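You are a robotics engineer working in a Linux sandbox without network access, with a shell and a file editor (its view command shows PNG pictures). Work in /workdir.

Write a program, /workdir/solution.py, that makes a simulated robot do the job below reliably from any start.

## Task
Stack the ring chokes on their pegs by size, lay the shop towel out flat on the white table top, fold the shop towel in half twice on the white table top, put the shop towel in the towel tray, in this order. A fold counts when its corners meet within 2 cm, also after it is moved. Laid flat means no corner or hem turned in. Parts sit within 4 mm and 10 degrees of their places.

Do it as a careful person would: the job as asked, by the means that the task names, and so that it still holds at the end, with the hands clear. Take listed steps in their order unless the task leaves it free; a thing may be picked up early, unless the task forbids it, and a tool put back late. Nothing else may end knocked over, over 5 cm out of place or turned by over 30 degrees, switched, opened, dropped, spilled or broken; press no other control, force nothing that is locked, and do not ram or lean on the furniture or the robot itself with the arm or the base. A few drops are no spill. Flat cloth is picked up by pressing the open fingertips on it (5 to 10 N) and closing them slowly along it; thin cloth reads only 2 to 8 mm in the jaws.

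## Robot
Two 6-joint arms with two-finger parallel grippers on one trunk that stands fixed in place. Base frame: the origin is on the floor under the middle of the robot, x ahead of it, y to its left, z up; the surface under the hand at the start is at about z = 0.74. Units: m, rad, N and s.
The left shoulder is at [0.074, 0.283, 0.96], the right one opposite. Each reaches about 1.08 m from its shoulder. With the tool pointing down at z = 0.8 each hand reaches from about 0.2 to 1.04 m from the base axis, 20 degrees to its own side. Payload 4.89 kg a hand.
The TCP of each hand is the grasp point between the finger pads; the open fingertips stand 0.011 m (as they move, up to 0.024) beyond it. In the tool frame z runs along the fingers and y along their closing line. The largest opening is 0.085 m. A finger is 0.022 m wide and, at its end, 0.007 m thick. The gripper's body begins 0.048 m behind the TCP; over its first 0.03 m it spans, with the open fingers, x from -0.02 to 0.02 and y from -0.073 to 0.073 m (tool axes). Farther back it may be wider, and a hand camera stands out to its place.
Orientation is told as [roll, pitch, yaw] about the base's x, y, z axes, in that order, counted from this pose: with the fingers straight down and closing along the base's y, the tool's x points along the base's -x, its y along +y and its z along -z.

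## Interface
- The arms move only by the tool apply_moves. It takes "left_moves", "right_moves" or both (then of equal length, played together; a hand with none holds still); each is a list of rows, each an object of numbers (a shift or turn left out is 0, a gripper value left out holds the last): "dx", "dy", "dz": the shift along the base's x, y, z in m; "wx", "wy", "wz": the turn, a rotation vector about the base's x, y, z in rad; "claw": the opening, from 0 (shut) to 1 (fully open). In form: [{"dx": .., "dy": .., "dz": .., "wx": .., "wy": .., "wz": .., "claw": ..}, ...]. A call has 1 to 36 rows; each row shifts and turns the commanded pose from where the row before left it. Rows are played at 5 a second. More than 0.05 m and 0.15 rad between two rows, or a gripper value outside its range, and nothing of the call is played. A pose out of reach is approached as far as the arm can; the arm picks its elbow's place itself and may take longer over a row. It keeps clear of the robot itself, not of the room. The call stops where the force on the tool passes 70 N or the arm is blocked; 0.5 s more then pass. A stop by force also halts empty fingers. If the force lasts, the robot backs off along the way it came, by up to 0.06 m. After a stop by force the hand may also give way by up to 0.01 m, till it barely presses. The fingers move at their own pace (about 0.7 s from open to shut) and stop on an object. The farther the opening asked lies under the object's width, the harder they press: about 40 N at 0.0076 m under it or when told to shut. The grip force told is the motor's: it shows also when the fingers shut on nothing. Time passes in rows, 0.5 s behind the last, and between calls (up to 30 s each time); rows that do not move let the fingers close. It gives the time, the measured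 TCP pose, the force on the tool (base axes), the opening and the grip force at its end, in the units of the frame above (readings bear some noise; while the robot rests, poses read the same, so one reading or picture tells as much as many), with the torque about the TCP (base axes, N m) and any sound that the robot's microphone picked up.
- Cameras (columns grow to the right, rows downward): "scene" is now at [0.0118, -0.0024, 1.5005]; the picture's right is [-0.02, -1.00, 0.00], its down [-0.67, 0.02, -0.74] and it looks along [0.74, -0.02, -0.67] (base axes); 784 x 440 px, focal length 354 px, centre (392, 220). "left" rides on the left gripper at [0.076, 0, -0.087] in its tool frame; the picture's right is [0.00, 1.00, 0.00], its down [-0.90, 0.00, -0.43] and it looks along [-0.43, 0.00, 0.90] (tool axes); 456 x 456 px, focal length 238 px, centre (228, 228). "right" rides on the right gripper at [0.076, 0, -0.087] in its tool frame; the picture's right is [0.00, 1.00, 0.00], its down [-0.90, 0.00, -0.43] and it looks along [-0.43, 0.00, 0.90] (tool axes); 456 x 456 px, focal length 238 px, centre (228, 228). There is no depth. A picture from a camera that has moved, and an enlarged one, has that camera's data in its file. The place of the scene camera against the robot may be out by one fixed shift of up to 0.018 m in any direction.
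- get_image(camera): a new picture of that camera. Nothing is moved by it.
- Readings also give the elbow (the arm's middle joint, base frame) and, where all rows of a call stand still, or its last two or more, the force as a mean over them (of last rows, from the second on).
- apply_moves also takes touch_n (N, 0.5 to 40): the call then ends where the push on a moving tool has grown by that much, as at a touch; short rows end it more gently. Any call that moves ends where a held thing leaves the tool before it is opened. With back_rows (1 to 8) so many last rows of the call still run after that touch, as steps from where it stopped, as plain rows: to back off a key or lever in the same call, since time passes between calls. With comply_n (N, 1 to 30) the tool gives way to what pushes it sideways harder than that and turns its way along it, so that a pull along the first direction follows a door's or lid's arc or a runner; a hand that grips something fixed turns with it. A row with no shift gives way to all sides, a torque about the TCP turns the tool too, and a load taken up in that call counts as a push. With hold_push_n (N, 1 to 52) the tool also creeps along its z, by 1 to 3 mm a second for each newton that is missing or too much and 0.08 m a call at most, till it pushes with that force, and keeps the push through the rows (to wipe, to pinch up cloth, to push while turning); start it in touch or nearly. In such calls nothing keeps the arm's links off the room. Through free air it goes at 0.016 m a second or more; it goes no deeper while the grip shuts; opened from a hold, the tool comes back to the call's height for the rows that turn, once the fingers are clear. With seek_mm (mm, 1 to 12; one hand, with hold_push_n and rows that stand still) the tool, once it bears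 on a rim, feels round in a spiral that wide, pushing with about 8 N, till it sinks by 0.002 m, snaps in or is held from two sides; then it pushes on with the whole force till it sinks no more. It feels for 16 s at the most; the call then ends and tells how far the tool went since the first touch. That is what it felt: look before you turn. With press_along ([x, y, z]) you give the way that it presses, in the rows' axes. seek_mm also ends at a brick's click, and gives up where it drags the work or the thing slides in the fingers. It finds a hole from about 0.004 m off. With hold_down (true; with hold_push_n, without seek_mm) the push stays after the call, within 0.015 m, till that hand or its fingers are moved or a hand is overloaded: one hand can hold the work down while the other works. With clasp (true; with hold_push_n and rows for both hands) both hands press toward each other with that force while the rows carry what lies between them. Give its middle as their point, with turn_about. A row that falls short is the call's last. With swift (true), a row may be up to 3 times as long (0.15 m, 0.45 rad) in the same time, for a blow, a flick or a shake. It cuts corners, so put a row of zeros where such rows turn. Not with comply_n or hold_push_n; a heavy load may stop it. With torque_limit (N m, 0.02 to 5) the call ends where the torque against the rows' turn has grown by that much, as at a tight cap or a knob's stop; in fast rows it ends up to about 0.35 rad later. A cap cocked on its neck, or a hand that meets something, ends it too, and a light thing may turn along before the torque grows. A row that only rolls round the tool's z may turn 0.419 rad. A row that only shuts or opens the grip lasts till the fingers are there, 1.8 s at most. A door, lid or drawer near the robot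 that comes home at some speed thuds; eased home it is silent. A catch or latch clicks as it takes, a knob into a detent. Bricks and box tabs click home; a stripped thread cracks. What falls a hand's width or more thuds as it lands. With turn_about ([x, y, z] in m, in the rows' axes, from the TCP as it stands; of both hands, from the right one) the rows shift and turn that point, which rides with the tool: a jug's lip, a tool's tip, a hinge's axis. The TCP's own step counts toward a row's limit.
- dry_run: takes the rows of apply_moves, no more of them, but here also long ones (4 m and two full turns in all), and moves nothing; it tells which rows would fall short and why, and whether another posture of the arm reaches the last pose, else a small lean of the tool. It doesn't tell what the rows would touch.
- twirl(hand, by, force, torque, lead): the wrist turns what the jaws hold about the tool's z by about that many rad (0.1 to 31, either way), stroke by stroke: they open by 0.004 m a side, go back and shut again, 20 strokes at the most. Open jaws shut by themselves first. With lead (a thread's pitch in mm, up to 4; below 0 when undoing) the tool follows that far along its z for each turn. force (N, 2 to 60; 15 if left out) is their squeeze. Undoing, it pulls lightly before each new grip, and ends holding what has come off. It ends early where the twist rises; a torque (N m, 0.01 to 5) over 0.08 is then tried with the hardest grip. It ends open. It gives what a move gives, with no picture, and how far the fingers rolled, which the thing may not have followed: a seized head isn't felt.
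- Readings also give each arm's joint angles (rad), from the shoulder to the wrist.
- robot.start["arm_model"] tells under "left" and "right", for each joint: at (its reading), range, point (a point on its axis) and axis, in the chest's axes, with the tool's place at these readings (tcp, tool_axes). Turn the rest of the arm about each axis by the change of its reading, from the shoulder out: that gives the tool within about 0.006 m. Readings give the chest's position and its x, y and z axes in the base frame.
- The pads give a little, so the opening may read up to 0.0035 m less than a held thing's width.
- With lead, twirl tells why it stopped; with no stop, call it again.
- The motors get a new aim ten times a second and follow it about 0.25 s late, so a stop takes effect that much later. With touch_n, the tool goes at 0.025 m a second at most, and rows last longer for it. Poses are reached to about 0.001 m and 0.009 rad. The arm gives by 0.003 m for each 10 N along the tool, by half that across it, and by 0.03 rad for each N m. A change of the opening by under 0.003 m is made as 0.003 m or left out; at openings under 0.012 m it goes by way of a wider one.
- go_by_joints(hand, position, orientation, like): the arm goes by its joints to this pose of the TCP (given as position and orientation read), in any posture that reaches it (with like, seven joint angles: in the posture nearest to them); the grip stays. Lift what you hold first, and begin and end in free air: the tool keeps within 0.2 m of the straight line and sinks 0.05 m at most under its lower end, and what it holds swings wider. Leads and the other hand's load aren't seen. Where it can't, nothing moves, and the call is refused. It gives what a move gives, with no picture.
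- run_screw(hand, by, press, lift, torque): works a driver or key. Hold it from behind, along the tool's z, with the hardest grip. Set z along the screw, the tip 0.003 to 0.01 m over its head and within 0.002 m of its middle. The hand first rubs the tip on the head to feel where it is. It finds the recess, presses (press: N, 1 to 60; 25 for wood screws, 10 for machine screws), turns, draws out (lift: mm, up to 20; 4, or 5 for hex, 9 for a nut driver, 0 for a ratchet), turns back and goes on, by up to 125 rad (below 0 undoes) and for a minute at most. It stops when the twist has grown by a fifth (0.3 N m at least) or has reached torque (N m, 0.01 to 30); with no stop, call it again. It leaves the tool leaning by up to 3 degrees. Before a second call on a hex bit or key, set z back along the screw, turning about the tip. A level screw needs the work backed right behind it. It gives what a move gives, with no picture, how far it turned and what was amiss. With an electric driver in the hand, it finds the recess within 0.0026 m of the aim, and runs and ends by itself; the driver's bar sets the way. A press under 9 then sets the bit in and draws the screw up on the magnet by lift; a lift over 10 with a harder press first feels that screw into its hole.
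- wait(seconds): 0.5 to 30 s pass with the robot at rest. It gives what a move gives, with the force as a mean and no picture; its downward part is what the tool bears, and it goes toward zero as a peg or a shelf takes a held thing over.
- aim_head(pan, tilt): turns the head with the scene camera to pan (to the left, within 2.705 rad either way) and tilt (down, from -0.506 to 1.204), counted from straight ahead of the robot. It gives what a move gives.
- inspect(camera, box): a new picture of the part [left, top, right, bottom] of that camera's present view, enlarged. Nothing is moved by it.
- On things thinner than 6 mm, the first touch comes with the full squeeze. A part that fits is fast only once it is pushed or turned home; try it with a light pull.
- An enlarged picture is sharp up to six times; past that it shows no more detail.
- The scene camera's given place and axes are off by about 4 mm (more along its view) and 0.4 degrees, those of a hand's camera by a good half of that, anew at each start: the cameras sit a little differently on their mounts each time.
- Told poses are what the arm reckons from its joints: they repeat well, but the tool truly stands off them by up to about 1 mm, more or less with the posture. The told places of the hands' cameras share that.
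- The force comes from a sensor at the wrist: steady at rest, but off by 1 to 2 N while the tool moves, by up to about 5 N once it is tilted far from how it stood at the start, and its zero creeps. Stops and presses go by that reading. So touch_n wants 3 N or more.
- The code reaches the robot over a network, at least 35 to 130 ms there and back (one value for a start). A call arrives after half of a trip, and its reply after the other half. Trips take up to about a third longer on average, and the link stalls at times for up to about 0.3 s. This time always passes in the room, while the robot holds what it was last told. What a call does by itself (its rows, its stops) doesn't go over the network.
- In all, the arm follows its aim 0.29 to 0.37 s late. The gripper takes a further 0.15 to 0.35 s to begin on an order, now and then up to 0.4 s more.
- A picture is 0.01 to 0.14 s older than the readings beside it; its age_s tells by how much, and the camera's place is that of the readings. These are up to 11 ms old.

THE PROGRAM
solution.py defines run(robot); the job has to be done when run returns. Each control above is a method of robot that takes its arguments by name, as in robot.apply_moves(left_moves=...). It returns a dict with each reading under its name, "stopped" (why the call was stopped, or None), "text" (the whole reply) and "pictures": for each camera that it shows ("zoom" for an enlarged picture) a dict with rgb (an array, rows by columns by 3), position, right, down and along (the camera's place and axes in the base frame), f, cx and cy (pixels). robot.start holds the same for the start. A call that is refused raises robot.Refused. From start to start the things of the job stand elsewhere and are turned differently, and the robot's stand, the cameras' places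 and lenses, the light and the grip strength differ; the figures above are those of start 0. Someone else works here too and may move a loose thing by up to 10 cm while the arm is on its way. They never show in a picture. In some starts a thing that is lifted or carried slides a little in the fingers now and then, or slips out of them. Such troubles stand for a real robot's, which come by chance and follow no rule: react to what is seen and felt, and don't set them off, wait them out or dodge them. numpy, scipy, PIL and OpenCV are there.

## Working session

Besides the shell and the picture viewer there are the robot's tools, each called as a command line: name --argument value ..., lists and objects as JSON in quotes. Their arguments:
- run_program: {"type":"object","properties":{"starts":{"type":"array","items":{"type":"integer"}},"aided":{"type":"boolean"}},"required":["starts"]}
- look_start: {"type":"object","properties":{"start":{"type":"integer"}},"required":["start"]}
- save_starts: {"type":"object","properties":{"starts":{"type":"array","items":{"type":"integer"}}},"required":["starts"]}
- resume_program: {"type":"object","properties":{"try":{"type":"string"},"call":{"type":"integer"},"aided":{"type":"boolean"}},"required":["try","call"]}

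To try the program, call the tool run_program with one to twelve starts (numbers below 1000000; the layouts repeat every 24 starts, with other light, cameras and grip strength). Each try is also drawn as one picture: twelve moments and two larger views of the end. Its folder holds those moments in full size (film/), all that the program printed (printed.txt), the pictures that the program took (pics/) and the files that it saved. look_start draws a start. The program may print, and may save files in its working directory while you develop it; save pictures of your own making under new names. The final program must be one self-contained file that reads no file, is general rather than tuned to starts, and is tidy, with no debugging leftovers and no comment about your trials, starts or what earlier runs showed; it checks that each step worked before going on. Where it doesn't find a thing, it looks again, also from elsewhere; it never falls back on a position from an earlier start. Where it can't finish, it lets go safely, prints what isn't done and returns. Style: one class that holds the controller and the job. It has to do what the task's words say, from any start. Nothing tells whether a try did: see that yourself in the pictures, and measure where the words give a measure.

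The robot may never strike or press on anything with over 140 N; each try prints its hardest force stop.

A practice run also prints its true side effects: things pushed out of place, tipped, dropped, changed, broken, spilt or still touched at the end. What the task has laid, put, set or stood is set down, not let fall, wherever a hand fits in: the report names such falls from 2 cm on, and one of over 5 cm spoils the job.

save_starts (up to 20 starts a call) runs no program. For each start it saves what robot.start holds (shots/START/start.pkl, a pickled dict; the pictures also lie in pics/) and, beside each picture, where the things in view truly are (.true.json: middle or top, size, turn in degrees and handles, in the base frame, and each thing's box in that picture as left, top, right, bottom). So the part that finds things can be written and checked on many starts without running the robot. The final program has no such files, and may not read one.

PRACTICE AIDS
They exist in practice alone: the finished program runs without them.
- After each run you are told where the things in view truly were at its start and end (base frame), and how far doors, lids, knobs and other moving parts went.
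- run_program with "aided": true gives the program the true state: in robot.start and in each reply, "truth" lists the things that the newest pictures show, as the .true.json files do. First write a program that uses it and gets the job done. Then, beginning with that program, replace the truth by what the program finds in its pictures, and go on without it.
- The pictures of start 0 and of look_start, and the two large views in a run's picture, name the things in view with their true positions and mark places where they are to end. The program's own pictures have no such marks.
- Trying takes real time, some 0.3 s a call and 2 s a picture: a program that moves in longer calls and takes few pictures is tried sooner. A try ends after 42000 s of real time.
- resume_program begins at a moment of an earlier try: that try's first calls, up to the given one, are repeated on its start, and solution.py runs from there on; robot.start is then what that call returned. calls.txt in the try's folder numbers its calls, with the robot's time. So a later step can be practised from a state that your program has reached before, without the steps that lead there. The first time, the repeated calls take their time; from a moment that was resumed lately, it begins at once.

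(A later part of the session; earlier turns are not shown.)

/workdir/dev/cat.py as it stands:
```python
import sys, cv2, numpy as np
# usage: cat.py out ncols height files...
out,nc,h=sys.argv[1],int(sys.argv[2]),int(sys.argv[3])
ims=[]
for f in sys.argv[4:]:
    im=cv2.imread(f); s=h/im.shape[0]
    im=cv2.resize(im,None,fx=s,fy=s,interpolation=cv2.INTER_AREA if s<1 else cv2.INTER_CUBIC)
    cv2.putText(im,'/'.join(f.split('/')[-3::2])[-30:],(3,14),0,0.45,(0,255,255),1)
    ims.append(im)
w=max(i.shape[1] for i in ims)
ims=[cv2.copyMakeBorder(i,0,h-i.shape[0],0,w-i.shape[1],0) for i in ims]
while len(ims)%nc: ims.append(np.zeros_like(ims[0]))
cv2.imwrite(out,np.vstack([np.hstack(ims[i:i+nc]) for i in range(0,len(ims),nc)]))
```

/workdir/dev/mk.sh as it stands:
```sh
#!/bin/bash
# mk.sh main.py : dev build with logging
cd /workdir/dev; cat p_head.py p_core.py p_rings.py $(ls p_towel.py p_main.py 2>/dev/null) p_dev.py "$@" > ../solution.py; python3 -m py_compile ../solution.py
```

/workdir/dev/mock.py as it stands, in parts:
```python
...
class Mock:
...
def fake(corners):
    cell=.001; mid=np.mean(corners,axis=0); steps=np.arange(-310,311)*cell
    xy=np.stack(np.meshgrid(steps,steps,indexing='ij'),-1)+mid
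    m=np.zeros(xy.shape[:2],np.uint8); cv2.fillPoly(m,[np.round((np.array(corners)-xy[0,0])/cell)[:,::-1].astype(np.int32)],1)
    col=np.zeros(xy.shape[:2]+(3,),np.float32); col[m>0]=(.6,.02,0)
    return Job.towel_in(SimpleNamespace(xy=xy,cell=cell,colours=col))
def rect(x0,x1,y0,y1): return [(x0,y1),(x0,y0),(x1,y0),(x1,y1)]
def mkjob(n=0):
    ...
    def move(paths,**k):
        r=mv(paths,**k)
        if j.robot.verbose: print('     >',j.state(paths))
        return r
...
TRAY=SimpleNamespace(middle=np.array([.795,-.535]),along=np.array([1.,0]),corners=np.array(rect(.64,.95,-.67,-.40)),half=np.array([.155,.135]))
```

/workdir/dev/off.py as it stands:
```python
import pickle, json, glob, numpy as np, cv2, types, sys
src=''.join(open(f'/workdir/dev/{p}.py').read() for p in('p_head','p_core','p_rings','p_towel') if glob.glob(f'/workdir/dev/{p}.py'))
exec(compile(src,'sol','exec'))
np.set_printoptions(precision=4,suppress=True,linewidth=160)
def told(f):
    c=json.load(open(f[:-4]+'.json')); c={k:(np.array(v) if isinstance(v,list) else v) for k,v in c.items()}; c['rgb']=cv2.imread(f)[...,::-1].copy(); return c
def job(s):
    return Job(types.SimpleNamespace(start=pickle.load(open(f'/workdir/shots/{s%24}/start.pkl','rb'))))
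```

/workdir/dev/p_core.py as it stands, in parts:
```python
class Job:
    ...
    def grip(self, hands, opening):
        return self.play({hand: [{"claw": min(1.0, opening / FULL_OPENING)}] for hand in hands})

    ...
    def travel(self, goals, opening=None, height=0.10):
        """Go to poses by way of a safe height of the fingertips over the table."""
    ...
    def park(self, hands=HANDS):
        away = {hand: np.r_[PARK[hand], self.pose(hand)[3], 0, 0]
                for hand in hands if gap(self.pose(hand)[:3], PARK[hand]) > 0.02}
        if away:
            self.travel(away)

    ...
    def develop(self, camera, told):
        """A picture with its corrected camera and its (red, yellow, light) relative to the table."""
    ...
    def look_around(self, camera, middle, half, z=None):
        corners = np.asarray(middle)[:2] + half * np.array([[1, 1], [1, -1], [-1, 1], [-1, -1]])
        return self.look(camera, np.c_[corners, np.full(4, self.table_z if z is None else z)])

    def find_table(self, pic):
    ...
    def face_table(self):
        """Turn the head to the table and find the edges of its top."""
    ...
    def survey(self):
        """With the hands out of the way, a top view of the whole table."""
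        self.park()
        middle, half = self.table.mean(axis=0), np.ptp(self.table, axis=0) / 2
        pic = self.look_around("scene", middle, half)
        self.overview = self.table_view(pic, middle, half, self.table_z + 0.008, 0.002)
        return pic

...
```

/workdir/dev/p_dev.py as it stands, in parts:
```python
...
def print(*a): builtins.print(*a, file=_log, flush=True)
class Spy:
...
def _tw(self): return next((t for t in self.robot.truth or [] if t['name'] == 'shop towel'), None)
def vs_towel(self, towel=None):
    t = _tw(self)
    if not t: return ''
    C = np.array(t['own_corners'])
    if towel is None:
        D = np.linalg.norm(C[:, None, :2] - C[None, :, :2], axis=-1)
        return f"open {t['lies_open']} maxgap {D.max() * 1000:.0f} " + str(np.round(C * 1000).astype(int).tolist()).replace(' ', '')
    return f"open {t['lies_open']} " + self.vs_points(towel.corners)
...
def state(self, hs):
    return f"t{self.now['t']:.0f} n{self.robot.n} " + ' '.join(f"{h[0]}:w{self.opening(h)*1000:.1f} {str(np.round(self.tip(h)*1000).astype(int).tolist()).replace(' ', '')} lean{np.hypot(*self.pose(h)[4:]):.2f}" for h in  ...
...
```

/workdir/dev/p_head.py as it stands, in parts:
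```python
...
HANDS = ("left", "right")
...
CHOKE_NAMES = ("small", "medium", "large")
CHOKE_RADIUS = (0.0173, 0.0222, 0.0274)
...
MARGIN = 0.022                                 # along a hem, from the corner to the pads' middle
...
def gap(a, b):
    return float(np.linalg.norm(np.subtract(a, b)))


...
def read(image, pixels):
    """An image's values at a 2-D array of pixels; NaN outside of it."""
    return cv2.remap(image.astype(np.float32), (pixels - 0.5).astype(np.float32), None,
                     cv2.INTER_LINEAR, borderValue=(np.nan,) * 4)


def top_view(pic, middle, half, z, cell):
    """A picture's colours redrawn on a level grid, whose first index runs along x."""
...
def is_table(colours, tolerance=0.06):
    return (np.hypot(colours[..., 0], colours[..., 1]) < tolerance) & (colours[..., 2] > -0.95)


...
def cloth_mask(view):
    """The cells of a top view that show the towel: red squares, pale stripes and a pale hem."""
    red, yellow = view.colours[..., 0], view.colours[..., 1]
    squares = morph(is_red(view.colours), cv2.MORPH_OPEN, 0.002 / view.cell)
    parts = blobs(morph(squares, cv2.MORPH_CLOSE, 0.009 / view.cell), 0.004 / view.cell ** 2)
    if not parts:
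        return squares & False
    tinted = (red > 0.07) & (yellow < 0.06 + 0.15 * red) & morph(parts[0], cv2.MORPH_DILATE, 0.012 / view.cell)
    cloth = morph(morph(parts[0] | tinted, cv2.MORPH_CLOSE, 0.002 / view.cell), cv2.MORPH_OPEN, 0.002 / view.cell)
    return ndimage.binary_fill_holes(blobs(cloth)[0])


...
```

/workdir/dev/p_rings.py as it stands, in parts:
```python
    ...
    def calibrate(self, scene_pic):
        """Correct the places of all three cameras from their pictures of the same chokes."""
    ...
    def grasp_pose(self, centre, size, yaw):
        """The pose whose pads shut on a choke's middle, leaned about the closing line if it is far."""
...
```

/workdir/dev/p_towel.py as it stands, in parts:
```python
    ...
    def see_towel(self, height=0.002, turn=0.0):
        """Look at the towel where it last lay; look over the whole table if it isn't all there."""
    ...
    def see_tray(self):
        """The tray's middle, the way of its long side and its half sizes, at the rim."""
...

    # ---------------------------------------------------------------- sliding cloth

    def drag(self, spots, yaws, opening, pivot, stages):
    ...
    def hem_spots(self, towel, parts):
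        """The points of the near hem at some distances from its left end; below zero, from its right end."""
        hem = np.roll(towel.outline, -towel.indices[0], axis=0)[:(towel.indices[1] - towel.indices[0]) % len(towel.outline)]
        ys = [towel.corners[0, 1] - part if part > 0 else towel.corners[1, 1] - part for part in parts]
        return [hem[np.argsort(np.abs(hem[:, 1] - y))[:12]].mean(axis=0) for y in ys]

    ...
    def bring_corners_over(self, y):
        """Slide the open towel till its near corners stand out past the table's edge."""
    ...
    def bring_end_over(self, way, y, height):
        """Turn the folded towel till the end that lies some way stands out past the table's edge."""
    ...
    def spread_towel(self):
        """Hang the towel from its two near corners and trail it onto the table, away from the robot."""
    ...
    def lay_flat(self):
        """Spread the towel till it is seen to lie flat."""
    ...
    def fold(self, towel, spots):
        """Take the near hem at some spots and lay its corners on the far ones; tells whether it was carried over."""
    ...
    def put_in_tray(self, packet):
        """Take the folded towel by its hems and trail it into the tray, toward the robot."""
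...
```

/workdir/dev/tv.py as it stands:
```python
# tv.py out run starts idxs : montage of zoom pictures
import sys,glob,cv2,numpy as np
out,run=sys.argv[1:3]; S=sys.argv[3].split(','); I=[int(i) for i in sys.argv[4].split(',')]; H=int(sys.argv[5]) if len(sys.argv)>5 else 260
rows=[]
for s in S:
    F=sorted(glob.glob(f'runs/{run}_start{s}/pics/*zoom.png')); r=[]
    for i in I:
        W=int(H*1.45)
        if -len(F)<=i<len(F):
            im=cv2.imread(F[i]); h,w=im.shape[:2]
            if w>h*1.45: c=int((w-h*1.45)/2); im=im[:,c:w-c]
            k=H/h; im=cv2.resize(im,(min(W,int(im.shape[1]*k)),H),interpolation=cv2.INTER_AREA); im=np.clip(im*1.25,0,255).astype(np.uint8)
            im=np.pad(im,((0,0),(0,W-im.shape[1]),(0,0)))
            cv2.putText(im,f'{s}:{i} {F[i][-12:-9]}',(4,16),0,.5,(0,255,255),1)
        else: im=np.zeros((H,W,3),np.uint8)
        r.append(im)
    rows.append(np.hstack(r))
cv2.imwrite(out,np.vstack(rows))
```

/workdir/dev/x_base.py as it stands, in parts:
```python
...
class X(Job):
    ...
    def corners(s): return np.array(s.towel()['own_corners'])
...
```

```bash
cd /workdir; python3 - <<'E'
h=open('dev/p_head.py').read()
h=h.replace("tinted = (red > 0.07) & (yellow < 0.06 + 0.15 * red) &","tinted = (red > 0.07) & (yellow < 0.07) &")
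open('dev/p_head.py','w').write(h)
t=open('dev/p_towel.py').read()
t=t.replace('''    # ---------------------------------------------------------------- sliding cloth
''','''    def see_workplace(self):
        """Find the tray, the free lane between it and the peg board, and the table's near edge there."""
        self.park()
        self.tray = self.see_tray()
        self.lane = (self.board.middle[1] - self.board.half[1] + self.tray.corners[:, 1].max()) / 2
        middle, half = np.array([self.table[0, 0], self.lane]), np.array([0.03, 0.3])
        view = top_view(self.look_around("scene", middle, half), middle, half, self.table_z, 0.0005)
        bare = is_table(view.colours, 0.19)
        self.edge = np.median(view.xy[bare.argmax(axis=0), 0, 0][bare[-1] & ~bare[0]])

    # ---------------------------------------------------------------- sliding cloth
''')
open('dev/p_towel.py','w').write(t)
E
cat > dev/x_quick.py <<'E'

def start_no(job):
    M={0.68195853: 0, 0.55486599: 1, 0.61155852: 2, 0.57885576: 3, 0.56176049: 4, 0.55285867: 5, 0.5183513: 6, 0.54235302: 7, 0.67415687: 8, 0.64956822: 9, 0.63737033: 10, 0.57556285: 11, 0.69096143: 12, 0.61746569: 13, 0.67575349: 14, 0.57746182: 15, 0.55845132: 16, 0.55236207: 17, 0.59376589: 18, 0.53375754: 19, 0.52436469: 20, 0.60935282: 21, 0.51826973: 22, 0.5137521: 23}
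    s=job.robot.start; k=s['left_position'][0]+s['right_position'][0]*1e-4
    return M[min(M,key=lambda a:abs(a-k))]
def quick_setup(s):
    """calibrate, then move the rings out of the lane by truth"""
    n = start_no(s); dy = 0.05 if n in (15, 17, 23) else 0
    s.face_table(); s.table_z = 0.74; s.calibrate(s.survey())
    s.table = s.find_table(s.develop('scene', s.scene))
    s.board = SimpleNamespace(middle=np.array([.92, .235 + dy]), across=np.array([1., 0]), half=np.array([.04, .1]))
    spots = [np.array([x, y + dy]) for y in (0.48, 0.42, 0.36, 0.3) for x in (0.63, 0.69, 0.75, 0.81, 0.87, 0.93)]
    for _ in range(3):
        s.survey()
        R = [t for t in s.robot.truth if 'choke' in t['name']]; P = [np.array(t['centre']) for t in R]
        if all(c[1] > 0.175 + dy for c in P): break
        for i, t in enumerate(R):
            c = P[i]
            if c[1] > 0.175 + dy: continue
            size = CHOKE_NAMES.index(t['name'].split()[0])
            spot = max((p for p in spots if not (p[0] > 0.84 and p[1] < 0.38 + dy)), key=lambda p: min(.064, min(gap(p, q[:2]) for q in P)))
            g = s.grasp_pose(c, size, np.pi / 2 if c[0] < .83 or c[1] < .09 + dy else 0.0)
            s.travel({'left': g + (0, 0, .03, 0, 0, 0)}, opening=2 * CHOKE_RADIUS[size] + 0.012, height=0.04)
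            s.move({'left': [g]}); s.grip(['left'], 0)
            e = np.r_[spot, g[2] + 0.004, g[3:]]
            s.move({'left': [g + (0, 0, .035, -0, 0, 0), np.r_[0.78, g[1], g[2] + .035, g[3:]], e + (0, 0, .035, 0, 0, 0), e]}); s.grip(['left'], 2 * CHOKE_RADIUS[size] + 0.008)
            P[i] = np.r_[spot, c[2]]
    return n
def show(job, tag, height):
    job.park(); t = job.see_towel(height)
    print(tag, job.state([]), job.vs_towel(), 'top', _tw(job) and _tw(job)['top_z'])
    return t
E
cat > dev/x5.py <<'E'
V = {0: dict(h=.01, w=.05), 1: dict(h=.016, w=.05), 2: dict(h=.007, w=.05), 3: dict(h=.01, w=.03, sweep=.02), 4: dict(h=.01, w=.07, push=7),
     5: dict(h=.01, w=.05, push=2.5, m3=.05), 6: dict(h=.016, w=.03, m3=.085), 8: dict(h=.01, w=.05, sweep=.02, t3=.3)}
def run(robot):
    T = time.time()
    job = Job(Spy(robot))
    try:
        n = quick_setup(job); job.P = dict(passes=2, **V[n]); print(job.P)
        job.see_workplace(); print('edge', job.edge, job.lane, job.tray.middle, job.tray.half, job.state([]), time.time() - T)
        job.lay_flat()
        for _ in range(2):
            towel = job.bring_corners_over(job.lane)
            if job.fold(towel, dict(zip(HANDS, job.hem_spots(towel, (MARGIN, -MARGIN))))): break
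            job.park()
        show(job, 'F1', 0.004)
        for _ in range(2):
            strip = job.bring_end_over(np.array([0, 1]), job.tray.corners[:, 1].max() + 0.11, 0.004)
            if job.fold(strip, {'right': job.hem_spots(strip, [0.075])[0]}): break
            job.park()
        show(job, 'F2', 0.006)
        for _ in range(2):
            packet = job.bring_end_over(np.array([1, 0]), job.tray.corners[:, 1].max() + 0.17, 0.006)
            if job.put_in_tray(packet): break
            job.park()
        job.park(); job.look_around('scene', job.tray.middle, 0.17); print('END', job.vs_towel())
    except RuntimeError as e:
        print('ERR', e); builtins.print('ERR', e)
    print('end', job.now['t'], time.time() - T, job.robot.n)
E
cat > dev/t10.py <<'E'
from mock import *
j=mkjob(); j.park(); j.tray=TRAY; j.lane=-.13; j.edge=.6; j.robot.n=0
def seq(*T):
    T=list(T); j.see_towel=lambda *a:fake(T.pop(0))
seq([(.67,-.12),(.777,-.345),(1.07,-.196),(.963,0)],rect(.572,.91,-.25,0)); print('F'); j.spread_towel(); j.park()
seq(rect(.62,.96,-.358,.098),rect(.572,.912,-.358,.098)); print('fold1'); t=j.bring_corners_over(-.13); j.fold(t,dict(zip(HANDS,j.hem_spots(t,(MARGIN,-MARGIN))))); j.park()
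seq(rect(.742,.912,-.358,.098),rect(.572,1.027,-.365,-.195)); print('fold2'); t=j.bring_end_over(np.array([0,1]),-.29,.004); j.fold(t,{'right':j.hem_spots(t,[.075])[0]}); j.park()
seq(rect(.8,1.027,-.365,-.195),rect(.572,.8,-.315,-.145)); print('tray'); t=j.bring_end_over(np.array([1,0]),-.23,.004); j.put_in_tray(t); j.park()
print(j.now['t'])
E
python3 dev/t10.py | grep -v -e '  press' -e '  take' -e '  over' -e taut -e '\[500, 420, 996\]' -e '\[460, -550, 996\]'
```

```text
F
  ends [ 681. -143.  766. -322.] 
     > l:[726, -121, 770] yaw-1.13 lean[0. 0.] r:[811, -300, 770] yaw2.01 lean[0. 0.]
     > l:[622, -31, 770] yaw-1.57 lean[0. 0.] r:[622, -229, 770] yaw1.57 lean[0. 0.]
     > l:[622, -31, 800] yaw-1.57 lean[0. 0.] r:[622, -229, 800] yaw1.57 lean[0. 0.]
  ends [ 572.  -23.  572. -228.] 
     > l:[579, -23, 744] yaw-1.57 lean[1. 0.] r:[579, -228, 744] yaw1.57 lean[ 1. -0.]
     > l:[594, -23, 744] yaw-1.57 lean[ 1. -0.] r:[594, -228, 744] yaw1.57 lean[1. 0.]
     > l:[630, -25, 820] yaw-1.57 lean[0. 0.] r:[630, -225, 820] yaw1.57 lean[-0. -0.]
     > l:[630, 112, 820] yaw-1.57 lean[0. 0.] r:[630, -363, 820] yaw1.57 lean[-0. -0.]
     > l:[630, 110, 820] yaw-1.57 lean[0. 0.] r:[630, -361, 820] yaw1.57 lean[-0. -0.]
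     > l:[620, 105, 1103] yaw-1.57 lean[0. 0.] r:[620, -365, 1103] yaw1.57 lean[-0. -0.]
  hang l:[620, 105, 1103] yaw-1.57 lean[0. 0.] r:[620, -365, 1103] yaw1.57 lean[-0. -0.]
     > l:[938, 105, 750] yaw-1.57 lean[ 0.06 -0.02] r:[938, -365, 750] yaw1.57 lean[-0. -0.]
     > l:[936, 106, 790] yaw-1.57 lean[ 0.06 -0.02] r:[938, -365, 790] yaw1.57 lean[-0. -0.]
fold1
  ends [ 620.   75.  620. -336.] 
     > l:[670, 75, 770] yaw-1.57 lean[0. 0.] r:[670, -336, 770] yaw1.57 lean[-0. -0.]
     > l:[622, 75, 770] yaw-1.57 lean[0. 0.] r:[622, -336, 770] yaw1.57 lean[-0. -0.]
     > l:[622, 75, 800] yaw-1.57 lean[0. 0.] r:[622, -336, 800] yaw1.57 lean[-0. -0.]
  ends [ 572.   75.  572. -336.] 
     > l:[579, 75, 744] yaw-1.57 lean[1. 0.] r:[579, -336, 744] yaw1.57 lean[ 1. -0.]
     > l:[594, 75, 744] yaw-1.57 lean[1. 0.] r:[594, -336, 744] yaw1.57 lean[1. 0.]
     > l:[886, 75, 752] yaw-1.57 lean[-0.  0.] r:[886, -336, 752] yaw1.57 lean[0. 0.]
     > l:[886, 75, 792] yaw-1.57 lean[-0.  0.] r:[886, -336, 792] yaw1.57 lean[0. 0.]
fold2
  end [827.  97.] 1.571  [[743, 98], [743, -358], [911, -357], [911, 97]]
     > r:[827, -130, 757] yaw0.00 lean[0. 0.]
     > r:[799, -290, 757] yaw1.57 lean[0. 0.]
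     > r:[799, -290, 787] yaw1.57 lean[0. 0.]
  end [ 574. -280.] -0.0  [[574, -195], [574, -365], [1027, -364], [1026, -196]]
     > r:[579, -271, 744] yaw1.57 lean[ 1. -0.]
     > r:[594, -271, 744] yaw1.57 lean[1. 0.]
     > r:[1002, -271, 754] yaw1.57 lean[0.12 0.02]
     > r:[997, -271, 794] yaw1.57 lean[0.12 0.02]
tray
  end [1026. -280.] 3.141  [[802, -195], [802, -365], [1027, -364], [1026, -196]]
     > r:[914, -280, 757] yaw-1.57 lean[-0.  0.]
     > r:[684, -230, 757] yaw1.57 lean[ 0. -0.]
     > r:[684, -230, 787] yaw1.57 lean[ 0. -0.]
  end [ 573. -230.] -0.001  [[573, -145], [573, -315], [799, -314], [799, -146]]
     > r:[579, -240, 744] yaw1.57 lean[ 1. -0.]
     > r:[594, -240, 744] yaw1.57 lean[ 1. -0.]
     > r:[909, -545, 1016] yaw1.57 lean[ 0. -0.]
  hang r:[909, -545, 1016] yaw1.57 lean[ 0. -0.] 
     > r:[703, -545, 758] yaw1.57 lean[ 0.45 -0.  ]
     > r:[676, -545, 794] yaw1.57 lean[ 0.45 -0.  ]
169.6
```

```bash
cd /workdir; dev/mk.sh x_quick.py x5.py
```

```text
(no output)
```

run_program --starts '[0,1,2,3,4,5,6,8]' --aided true

```text
start 0: the program ran to its end; ended at 125 s after 59 calls; force stops 0; side effects: none; picture: runs/015_start0/film.png
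truly, at the start (base frame, m): large ring choke middle [0.66, 0.425, 0.749], turned 59.0 degrees; large ring choke middle [0.755, 0.327, 0.749], turned -101.0 degrees; large ring choke middle [0.776, 0.099, 0.749], turned -94.0 degrees; medium ring choke middle [0.668, 0.302, 0.748], turned -71.0 degrees; medium ring choke middle [0.684, 0.082, 0.748], turned -166.0 degrees; medium ring choke middle [0.979, 0.407, 0.748], turned 124.0 degrees; small ring choke middle [0.643, 0.179, 0.746], turned -84.0 degrees; small ring choke middle [0.78, 0.436, 0.746], turned -174.0 degrees; small ring choke middle [0.809, 0.217, 0.746], turned -11.0 degrees; shop towel middle [0.862, -0.163, 0.746], its own corners [[0.658, -0.142, 0.741], [0.777, -0.345, 0.741], [1.069, -0.196, 0.741], [0.963, -0.005, 0.741]], 46% lying open; white table top top [0.89, -0.13, 0.74], turned -90.0 degrees; towel tray top [0.795, -0.535, 0.744], turned -90.0 degrees
truly, at the end (base frame, m): large ring choke middle [0.66, 0.425, 0.749], turned 59.0 degrees; large ring choke middle [0.755, 0.327, 0.749], turned -101.0 degrees; large ring choke middle [0.87, 0.479, 0.749], turned -91.0 degrees; medium ring choke middle [0.668, 0.302, 0.748], turned -71.0 degrees; medium ring choke middle [0.631, 0.36, 0.748], turned -163.0 degrees; medium ring choke middle [0.979, 0.407, 0.748], turned 124.0 degrees; small ring choke middle [0.643, 0.179, 0.746], turned -84.0 degrees; small ring choke middle [0.78, 0.436, 0.746], turned -174.0 degrees; small ring choke middle [0.809, 0.217, 0.746], turned -11.0 degrees; shop towel middle [0.746, -0.131, 0.748], its own corners [[0.577, -0.043, 0.741], [0.578, -0.282, 0.73], [0.916, -0.261, 0.741], [0.929, -0.074, 0.741]], 53% lying open; white table top top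 [0.89, -0.13, 0.74], turned -90.0 degrees; towel tray top [0.795, -0.535, 0.744], turned -90.0 degrees; towel tray middle [0.795, -0.535, 0.757], turned -90.0 degrees
ERR the shop towel could not be slid to the table's edge

start 1: the program ran to its end; ended at 133 s after 64 calls; force stops 0; side effects: none; picture: runs/015_start1/film.png
truly, at the start (base frame, m): large ring choke middle [0.63, 0.366, 0.749], turned -155.0 degrees; large ring choke middle [0.758, 0.3, 0.749], turned -113.0 degrees; large ring choke middle [0.874, 0.083, 0.749], turned 127.0 degrees; medium ring choke middle [0.66, 0.263, 0.748], turned 169.0 degrees; medium ring choke middle [0.788, 0.036, 0.748], turned -74.0 degrees; medium ring choke middle [0.912, 0.418, 0.748], turned 142.0 degrees; small ring choke middle [0.708, 0.035, 0.746], turned -167.0 degrees; small ring choke middle [0.785, 0.432, 0.746], turned 108.0 degrees; small ring choke middle [0.762, 0.222, 0.746], turned -146.0 degrees; shop towel middle [0.813, -0.123, 0.747], its own corners [[0.66, 0.015, 0.741], [0.637, -0.218, 0.741], [0.959, -0.277, 0.741], [0.988, -0.056, 0.741]], 45% lying open; white table top top [0.89, -0.13, 0.74], turned -90.0 degrees; towel tray top [0.795, -0.535, 0.744], turned -90.0 degrees
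truly, at the end (base frame, m): large ring choke middle [0.63, 0.366, 0.749], turned -155.0 degrees; large ring choke middle [0.758, 0.3, 0.749], turned -113.0 degrees; large ring choke middle [0.63, 0.479, 0.749], turned 126.0 degrees; medium ring choke middle [0.66, 0.263, 0.748], turned 169.0 degrees; medium ring choke middle [0.87, 0.48, 0.748], turned -74.0 degrees; medium ring choke middle [0.912, 0.418, 0.748], turned 142.0 degrees; small ring choke middle [0.69, 0.421, 0.746], turned -165.0 degrees; small ring choke middle [0.785, 0.432, 0.746], turned 108.0 degrees; small ring choke middle [0.762, 0.222, 0.746], turned -146.0 degrees; shop towel middle [0.762, -0.134, 0.745], its own corners [[0.606, 0.0, 0.741], [0.581, -0.245, 0.739], [0.919, -0.259, 0.741], [0.948, -0.082, 0.741]], 52% lying open; white table top top [0.89, -0.13, 0.74], turned -90.0 degrees; towel tray top [0.795, -0.535, 0.744], turned -90.0 degrees; towel tray middle [0.795, -0.535, 0.757], turned -90.0 degrees
ERR the shop towel could not be slid to the table's edge

start 2: the program ran to its end; ended at 159 s after 71 calls; force stops 0; side effects: none; picture: runs/015_start2/film.png
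truly, at the start (base frame, m): large ring choke middle [0.67, 0.418, 0.749], turned -149.0 degrees; large ring choke middle [0.725, 0.254, 0.749], turned -30.0 degrees; large ring choke middle [0.836, 0.14, 0.749], turned -113.0 degrees; medium ring choke middle [0.663, 0.341, 0.748], turned 97.0 degrees; medium ring choke middle [0.78, 0.046, 0.748], turned -114.0 degrees; medium ring choke middle [0.827, 0.349, 0.748], turned 35.0 degrees; small ring choke middle [0.633, 0.065, 0.746], turned -54.0 degrees; small ring choke middle [0.818, 0.426, 0.746], turned 112.0 degrees; small ring choke middle [0.76, 0.177, 0.746], turned -42.0 degrees; shop towel middle [0.798, -0.127, 0.746], its own corners [[0.622, -0.022, 0.741], [0.644, -0.256, 0.741], [0.972, -0.247, 0.742], [0.957, -0.028, 0.741]], 45% lying open; white table top top [0.89, -0.13, 0.74], turned -90.0 degrees; towel tray top [0.795, -0.535, 0.744], turned -90.0 degrees; towel tray middle [0.795, -0.535, 0.757], turned -90.0 degrees
truly, at the end (base frame, m): large ring choke middle [0.67, 0.418, 0.749], turned -149.0 degrees; large ring choke middle [0.725, 0.254, 0.749], turned -30.0 degrees; large ring choke middle [0.63, 0.479, 0.749], turned -115.0 degrees; medium ring choke middle [0.663, 0.341, 0.748], turned 97.0 degrees; medium ring choke middle [0.75, 0.48, 0.748], turned -115.0 degrees; medium ring choke middle [0.827, 0.349, 0.748], turned 35.0 degrees; small ring choke middle [0.87, 0.481, 0.746], turned -54.0 degrees; small ring choke middle [0.818, 0.426, 0.746], turned 112.0 degrees; small ring choke middle [0.76, 0.177, 0.746], turned -42.0 degrees; shop towel middle [0.793, -0.13, 0.746], its own corners [[0.622, -0.022, 0.741], [0.624, -0.258, 0.741], [0.968, -0.233, 0.741],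 [0.957, -0.028, 0.741]], 47% lying open; white table top top [0.89, -0.13, 0.74], turned -90.0 degrees; towel tray top [0.795, -0.535, 0.744], turned -90.0 degrees; towel tray middle [0.795, -0.535, 0.757], turned -90.0 degrees
ERR the shop towel could not be slid to the table's edge

start 3: the program ran to its end; ended at 129 s after 61 calls; force stops 0; side effects: none; picture: runs/015_start3/film.png
truly, at the start (base frame, m): large ring choke middle [0.65, 0.452, 0.749], turned 166.0 degrees; large ring choke middle [0.82, 0.327, 0.749], turned -83.0 degrees; large ring choke middle [0.739, 0.07, 0.749], turned -51.0 degrees; medium ring choke middle [0.647, 0.37, 0.748], turned -44.0 degrees; medium ring choke middle [0.746, 0.186, 0.748], turned -67.0 degrees; medium ring choke middle [0.829, 0.411, 0.748], turned 34.0 degrees; small ring choke middle [0.651, 0.132, 0.746], turned -77.0 degrees; small ring choke middle [0.737, 0.292, 0.746], turned -118.0 degrees; small ring choke middle [0.814, 0.231, 0.746], turned -66.0 degrees; shop towel middle [0.901, -0.111, 0.746], its own corners [[0.751, 0.03, 0.741], [0.721, -0.201, 0.741], [1.046, -0.26, 0.741], [1.077, -0.047, 0.741]], 45% lying open; white table top top [0.89, -0.13, 0.74], turned -90.0 degrees; towel tray top [0.795, -0.535, 0.744], turned -90.0 degrees
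truly, at the end (base frame, m): large ring choke middle [0.65, 0.452, 0.749], turned 166.0 degrees; large ring choke middle [0.82, 0.327, 0.749], turned -83.0 degrees; large ring choke middle [0.751, 0.48, 0.749], turned -54.0 degrees; medium ring choke middle [0.647, 0.37, 0.748], turned -44.0 degrees; medium ring choke middle [0.746, 0.186, 0.748], turned -67.0 degrees; medium ring choke middle [0.829, 0.411, 0.748], turned 34.0 degrees; small ring choke middle [0.87, 0.48, 0.746], turned -79.0 degrees; small ring choke middle [0.737, 0.292, 0.746], turned -118.0 degrees; small ring choke middle [0.814, 0.231, 0.746], turned -66.0 degrees; shop towel middle [0.813, -0.145, 0.745], its own corners [[0.727, 0.027, 0.741], [0.577, -0.24, 0.735], [0.91, -0.292, 0.741], [1.047, -0.12, 0.741]], 67% lying open; white table top top [0.89, -0.13, 0.74], turned -90.0 degrees; towel tray top [0.795, -0.535, 0.744], turned -90.0 degrees; towel tray middle [0.795, -0.535, 0.757], turned -90.0 degrees
ERR the shop towel could not be slid to the table's edge

start 4: the program ran to its end; ended at 189 s after 90 calls; force stops 0; side effects: none; picture: runs/015_start4/film.png
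truly, at the start (base frame, m): large ring choke middle [0.645, 0.464, 0.749], turned -91.0 degrees; large ring choke middle [0.804, 0.404, 0.749], turned 80.0 degrees; large ring choke middle [0.718, 0.059, 0.749], turned -81.0 degrees; medium ring choke middle [0.73, 0.287, 0.748], turned -63.0 degrees; medium ring choke middle [0.845, 0.065, 0.748], turned -87.0 degrees; medium ring choke middle [1.008, 0.353, 0.748], turned 151.0 degrees; small ring choke middle [0.792, 0.152, 0.746], turned -79.0 degrees; small ring choke middle [0.828, 0.323, 0.746], turned 46.0 degrees; small ring choke middle [0.776, 0.222, 0.746], turned -97.0 degrees; shop towel middle [0.836, -0.093, 0.746], its own corners [[0.644, -0.02, 0.741], [0.707, -0.248, 0.741], [1.028, -0.18, 0.741], [0.975, 0.033, 0.741]], 46% lying open; white table top top [0.89, -0.13, 0.74], turned -90.0 degrees; towel tray top [0.795, -0.535, 0.744], turned -90.0 degrees; towel tray middle [0.795, -0.535, 0.757], turned -90.0 degrees
truly, at the end (base frame, m): large ring choke middle [0.645, 0.464, 0.749], turned -91.0 degrees; large ring choke middle [0.804, 0.404, 0.749], turned 80.0 degrees; large ring choke middle [0.75, 0.479, 0.749], turned -82.0 degrees; medium ring choke middle [0.73, 0.287, 0.748], turned -63.0 degrees; medium ring choke middle [0.87, 0.481, 0.748], turned -90.0 degrees; medium ring choke middle [1.008, 0.353, 0.748], turned 151.0 degrees; small ring choke middle [0.93, 0.419, 0.746], turned -81.0 degrees; small ring choke middle [0.828, 0.323, 0.746], turned 46.0 degrees; small ring choke middle [0.776, 0.222, 0.746], turned -97.0 degrees; shop towel middle [0.73, -0.116, 0.739], its own corners [[0.887, 0.137, 0.741], [0.828, -0.289, 0.743], [0.576, -0.358, 0.735], [0.595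, 0.088, 0.743]], 91% lying open; white table top top [0.89, -0.13, 0.74], turned -90.0 degrees; towel tray top [0.795, -0.535, 0.744], turned -90.0 degrees; towel tray middle [0.795, -0.535, 0.757], turned -90.0 degrees
ERR the shop towel could not be slid to the table's edge

start 5: the program ran to its end; ended at 140 s after 64 calls; force stops 0; side effects: none; picture: runs/015_start5/film.png
truly, at the start (base frame, m): large ring choke middle [0.659, 0.383, 0.749], turned -88.0 degrees; large ring choke middle [0.747, 0.268, 0.749], turned -85.0 degrees; large ring choke middle [0.819, 0.127, 0.749], turned -131.0 degrees; medium ring choke middle [0.65, 0.274, 0.748], turned -107.0 degrees; medium ring choke middle [0.723, 0.09, 0.748], turned 102.0 degrees; medium ring choke middle [0.829, 0.376, 0.748], turned 36.0 degrees; small ring choke middle [0.647, 0.165, 0.746], turned 93.0 degrees; small ring choke middle [0.753, 0.394, 0.746], turned 5.0 degrees; small ring choke middle [0.844, 0.305, 0.746], turned -35.0 degrees; shop towel middle [0.848, -0.108, 0.747], its own corners [[0.674, 0.0, 0.741], [0.693, -0.236, 0.741], [1.019, -0.232, 0.743], [1.008, -0.011, 0.741]], 45% lying open; white table top top [0.89, -0.13, 0.74], turned -90.0 degrees; towel tray top [0.795, -0.535, 0.744], turned -90.0 degrees
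truly, at the end (base frame, m): large ring choke middle [0.659, 0.383, 0.749], turned -88.0 degrees; large ring choke middle [0.747, 0.268, 0.749], turned -85.0 degrees; large ring choke middle [0.63, 0.48, 0.749], turned -129.0 degrees; medium ring choke middle [0.65, 0.274, 0.748], turned -107.0 degrees; medium ring choke middle [0.751, 0.481, 0.748], turned 101.0 degrees; medium ring choke middle [0.829, 0.376, 0.748], turned 36.0 degrees; small ring choke middle [0.871, 0.48, 0.746], turned 89.0 degrees; small ring choke middle [0.753, 0.394, 0.746], turned 5.0 degrees; small ring choke middle [0.844, 0.305, 0.746], turned -35.0 degrees; shop towel middle [0.848, -0.108, 0.746], its own corners [[0.674, 0.0, 0.741], [0.694, -0.237, 0.741], [1.019, -0.232, 0.743], [1.008, -0.011, 0.741]], 45% lying open; white table top top [0.89, -0.13, 0.74], turned -90.0 degrees; towel tray top [0.795, -0.535, 0.744], turned -90.0 degrees; towel tray middle [0.795, -0.535, 0.757], turned -90.0 degrees
ERR the shop towel could not be slid to the table's edge

start 6: the program ran to its end; ended at 137 s after 64 calls; force stops 0; side effects: none; picture: runs/015_start6/film.png
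truly, at the start (base frame, m): large ring choke middle [0.653, 0.364, 0.749], turned 96.0 degrees; large ring choke middle [0.754, 0.308, 0.749], turned 64.0 degrees; large ring choke middle [0.9, 0.084, 0.749], turned -156.0 degrees; medium ring choke middle [0.655, 0.26, 0.748], turned -96.0 degrees; medium ring choke middle [0.749, 0.108, 0.748], turned -80.0 degrees; medium ring choke middle [0.883, 0.42, 0.748], turned 32.0 degrees; small ring choke middle [0.685, 0.093, 0.746], turned -154.0 degrees; small ring choke middle [0.724, 0.41, 0.746], turned 85.0 degrees; small ring choke middle [0.803, 0.183, 0.746], turned -65.0 degrees; shop towel middle [0.85, -0.111, 0.746], its own corners [[0.681, 0.006, 0.741], [0.689, -0.232, 0.741], [1.016, -0.24, 0.741], [1.014, -0.023, 0.741]], 45% lying open; white table top top [0.89, -0.13, 0.74], turned -90.0 degrees; towel tray top [0.795, -0.535, 0.744], turned -90.0 degrees
truly, at the end (base frame, m): large ring choke middle [0.653, 0.364, 0.749], turned 96.0 degrees; large ring choke middle [0.754, 0.308, 0.749], turned 64.0 degrees; large ring choke middle [0.63, 0.479, 0.749], turned -158.0 degrees; medium ring choke middle [0.655, 0.26, 0.748], turned -96.0 degrees; medium ring choke middle [0.75, 0.48, 0.748], turned -82.0 degrees; medium ring choke middle [0.883, 0.42, 0.748], turned 32.0 degrees; small ring choke middle [0.93, 0.48, 0.746], turned -158.0 degrees; small ring choke middle [0.724, 0.41, 0.746], turned 85.0 degrees; small ring choke middle [0.803, 0.183, 0.746], turned -65.0 degrees; shop towel middle [0.808, -0.133, 0.746], its own corners [[0.679, 0.005, 0.741], [0.596, -0.244, 0.741], [0.934, -0.259, 0.741], [1.015, -0.033, 0.741]], 59% lying open; white table top top [0.89, -0.13, 0.74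], turned -90.0 degrees; towel tray top [0.795, -0.535, 0.744], turned -90.0 degrees; towel tray middle [0.795, -0.535, 0.757], turned -90.0 degrees
ERR the shop towel could not be slid to the table's edge

start 8: the program ran to its end; ended at 138 s after 66 calls; force stops 0; side effects: none; picture: runs/015_start8/film.png
truly, at the start (base frame, m): large ring choke middle [0.728, 0.455, 0.749], turned 13.0 degrees; large ring choke middle [0.705, 0.231, 0.749], turned -48.0 degrees; large ring choke middle [0.743, 0.03, 0.749], turned -52.0 degrees; medium ring choke middle [0.622, 0.201, 0.748], turned 9.0 degrees; medium ring choke middle [0.825, 0.13, 0.748], turned -72.0 degrees; medium ring choke middle [0.832, 0.31, 0.748], turned -9.0 degrees; small ring choke middle [0.711, 0.111, 0.746], turned 103.0 degrees; small ring choke middle [0.681, 0.367, 0.746], turned -5.0 degrees; small ring choke middle [0.828, 0.239, 0.746], turned 20.0 degrees; shop towel middle [0.877, -0.164, 0.746], its own corners [[0.681, -0.103, 0.741], [0.758, -0.327, 0.741], [1.074, -0.239, 0.742], [1.007, -0.031, 0.741]], 45% lying open; white table top top [0.89, -0.13, 0.74], turned -90.0 degrees; towel tray top [0.795, -0.535, 0.744], turned -90.0 degrees
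truly, at the end (base frame, m): large ring choke middle [0.728, 0.455, 0.749], turned 13.0 degrees; large ring choke middle [0.705, 0.231, 0.749], turned -48.0 degrees; large ring choke middle [0.629, 0.479, 0.749], turned -55.0 degrees; medium ring choke middle [0.622, 0.201, 0.748], turned 9.0 degrees; medium ring choke middle [0.81, 0.48, 0.748], turned -65.0 degrees; medium ring choke middle [0.832, 0.31, 0.748], turned -9.0 degrees; small ring choke middle [0.931, 0.479, 0.746], turned 103.0 degrees; small ring choke middle [0.681, 0.367, 0.746], turned -5.0 degrees; small ring choke middle [0.828, 0.239, 0.746], turned 20.0 degrees; shop towel middle [0.735, -0.129, 0.746], its own corners [[0.582, -0.033, 0.741], [0.592, -0.254, 0.697], [0.881, -0.286, 0.741], [0.932, -0.073, 0.741]], 53% lying open; white table top top [0.89, -0.13, 0.74], turned -90.0 degrees; towel tray top [0.795, -0.535, 0.744], turned -90.0 degrees; towel tray middle [0.795, -0.535, 0.757], turned -90.0 degrees
ERR the shop towel could not be slid to the table's edge
```

```bash
cd /workdir; for s in 0 1 2; do echo "== $s"; sed -n '/^edge/,$p' runs/015_start$s/log.txt | grep -v taut | cut -c1-200; done
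```

```text
== 0
edge 0.5880000000000001 -0.12850000977516174 [ 0.783 -0.532] [0.167 0.14 ] t65 n34  189.50371265411377
  ends [ 657. -139.  758. -321.] open 0.46 true-seen [[1,-26,0],[4,-2,0],[-14,9,0],[-8,-8,0]]
  press t76 n38 l:w0.0 [705,-123,754] lean0.00 r:w0.0 [802,-296,753] lean0.00 [0.5, 0.2]
  ends [ 632. -100.  588. -254.] open 0.51 true-seen [[-5,-29,0],[3,-2,0],[-9,29,0],[8,-22,0]]
  press t92 n44 l:w0.0 [681,-114,755] lean0.00 r:w0.0 [639,-254,756] lean0.00 [0.1, 0.0]
  ends [ 580.  -36.  564. -251.] open 0.53 true-seen [[-10,-31,0],[11,-9,-11],[-1,15,0],[-16,-31,0]]
  press t105 n50 l:w0.0 [629,-41,754] lean0.00 r:w0.0 [613,-254,755] lean0.00 [0.9, -0.1]
  ends [ 580.  -36.  563. -252.] open 0.53 true-seen [[-10,-29,0],[11,-8,-11],[0,15,0],[-16,-31,0]]
  press t119 n56 l:w0.0 [630,-40,755] lean0.01 r:w0.0 [611,-255,756] lean0.01 [0.6, 0.2]
ERR the shop towel could not be slid to the table's edge
end 125.2 508.62476205825806 59
== 1
edge 0.5905000000000001 -0.12749999284744262 [ 0.786 -0.53 ] [0.166 0.14 ] t76 n39  240.08319354057312
  ends [ 662.   10.  639. -192.] open 0.45 true-seen [[-17,-23,0],[-3,-4,0],[-13,-3,0],[-15,-13,0]]
  press t86 n43 l:w0.0 [710,-4,758] lean0.00 r:w0.0 [690,-189,753] lean0.00 [0.7, -0.1]
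  ends [ 610.    5.  572. -218.] open 0.52 true-seen [[-13,-27,0],[2,-5,-2],[-11,11,0],[-19,-33,0]]
  press t100 n49 l:w0.0 [660,-6,758] lean0.00 r:w0.0 [621,-222,755] lean0.00 [1.2, -0.1]
  ends [ 610.    1.  572. -217.] open 0.52 true-seen [[-10,-23,0],[2,-6,-2],[-10,12,0],[-20,-33,0]]
  press t113 n55 l:w0.0 [659,-8,756] lean0.00 r:w0.0 [621,-222,755] lean0.00 [0.7, -0.4]
  ends [ 610.    1.  571. -218.] open 0.52 true-seen [[-11,-23,0],[2,-5,-2],[-10,11,0],[-20,-32,0]]
  press t126 n61 l:w0.0 [659,-8,757] lean0.00 r:w0.0 [620,-221,754] lean0.00 [0.4, 0.1]
ERR the shop towel could not be slid to the table's edge
end 132.8 486.2489833831787 64
== 2
edge 0.5910000000000001 -0.12450000166893006 [ 0.786 -0.522] [0.164 0.138] t98 n46  274.69926381111145
  ends [ 625.  -20.  641. -225.] open 0.45 true-seen [[-13,-25,0],[-2,-8,0],[-11,-1,1],[-9,-14,0]]
  press t109 n50 l:w0.0 [676,-24,756] lean0.00 r:w0.0 [692,-215,755] lean0.00 [0.4, 0.6]
  ends [ 625.  -20.  634. -230.] open 0.46 true-seen [[-13,-24,0],[1,-8,0],[-10,-1,1],[-9,-14,0]]
  press t123 n56 l:w0.0 [675,-24,755] lean0.00 r:w0.0 [684,-220,755] lean0.00 [0.4, 0.2]
  ends [ 625.  -20.  617. -228.] open 0.47 true-seen [[-13,-25,0],[0,-8,0],[-5,7,0],[-10,-13,0]]
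  press t137 n62 l:w0.0 [675,-25,756] lean0.00 r:w0.0 [667,-224,756] lean0.00 [0.6, 0.7]
  ends [ 625.  -19.  617. -228.] open 0.47 true-seen [[-14,-26,0],[0,-8,0],[-5,7,0],[-10,-13,0]]
  press t152 n68 l:w0.0 [676,-25,756] lean0.00 r:w0.0 [668,-224,756] lean0.00 [0.8, 0.7]
ERR the shop towel could not be slid to the table's edge
end 158.9 511.4125699996948 71
```

```bash
cd /workdir; sed -n '/^edge/,$p' runs/015_start4/log.txt | cut -c1-200; python3 dev/tv.py dev/v.png 015 4 -12,-11,-10,-9,-8,-7 300; ls runs/015_start4/pics/*zoom.png | wc -l
```

```text
edge 0.5920000000000001 -0.12949999690055847 [ 0.793 -0.534] [0.165 0.14 ] t75 n39  215.4552788734436
  ends [ 647.  -18.  701. -222.] open 0.46 true-seen [[-10,-25,0],[-3,-4,0],[-15,3,0],[-13,-13,0]]
  press t85 n43 l:w0.0 [696,-16,744] lean0.00 r:w0.0 [750,-206,743] lean0.01 [0.6, 1.1]
  ends [ 564.  -35.  571. -233.] open 0.5 true-seen [[1,-19,-21],[7,-6,-13],[-14,27,0],[-9,-35,0]]
  take t108 n53 l:w1.9 [586,-35,745] lean1.00 r:w2.6 [590,-233,745] lean1.00 open 0.51 maxgap 403 [[561,-36,737],[579,-257,731],[903,-220,741],[906,-22,741]]
  taut 0.3783 3.2 -0.6
  taut 0.375 0.8
  hang t127 n61 l:w1.9 [612,57,1103] lean0.00 r:w2.6 [612,-316,1102] lean0.00
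  shape [ -4. -27. -14. -15.] 1.01 [ 0.  2. 11.  5.] 14 open 0.95 true-seen [[5,2,0],[-5,1,0],[-63,18,1],[2,0,0]]
  ends [ 627.   60.  633. -347.] open 0.95 true-seen [[5,2,0],[-5,1,0],[-63,18,1],[2,1,0]]
  press t147 n69 l:w0.0 [678,61,742] lean0.00 r:w0.0 [682,-347,746] lean0.00 [1.2, 0.3]
  ends [ 570.   69.  587. -338.] open 0.93 true-seen [[27,-5,4],[-5,1,0],[-62,17,1],[2,0,0]]
  press t160 n75 l:w0.0 [620,71,744] lean0.01 r:w0.0 [638,-336,745] lean0.00 [-0.2, 0.4]
  ends [ 565.   70.  576. -334.] open 0.91 true-seen [[29,-4,2],[-1,-2,-6],[-61,19,2],[1,1,0]]
  press t172 n81 l:w0.0 [614,72,743] lean0.00 r:w0.0 [626,-333,747] lean0.00 [-0.2, 0.8]
  ends [ 564.   69.  576. -334.] open 0.91 true-seen [[29,-3,2],[0,-2,-6],[-62,18,2],[2,1,0]]
  press t183 n87 l:w0.0 [615,71,744] lean0.00 r:w0.0 [626,-333,745] lean0.01 [0.6, 0.0]
ERR the shop towel could not be slid to the table's edge
end 189.2 954.0126023292542 90
21
```

View /workdir/dev/v.png

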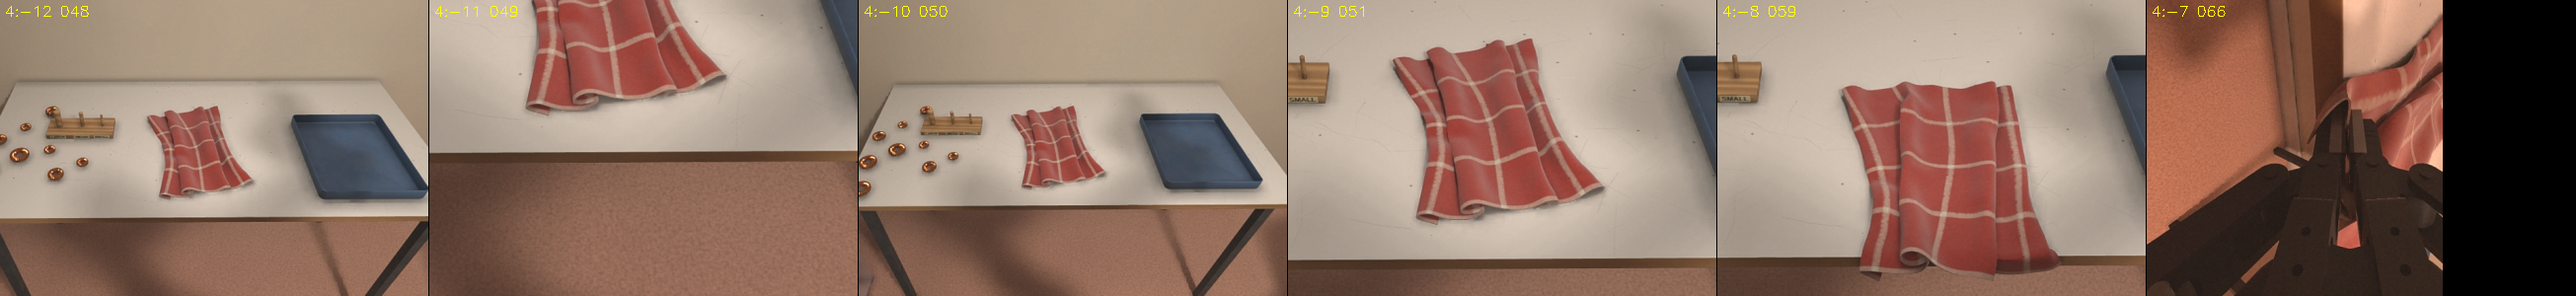

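```bash
cd /workdir; P=runs/015_start4/pics; python3 dev/cat.py dev/v.png 4 400 $(ls $P/*zoom.png | tail -8 | head -7) $(ls runs/015_start4/film/* | tail -1)
```

```text
(no output)
```

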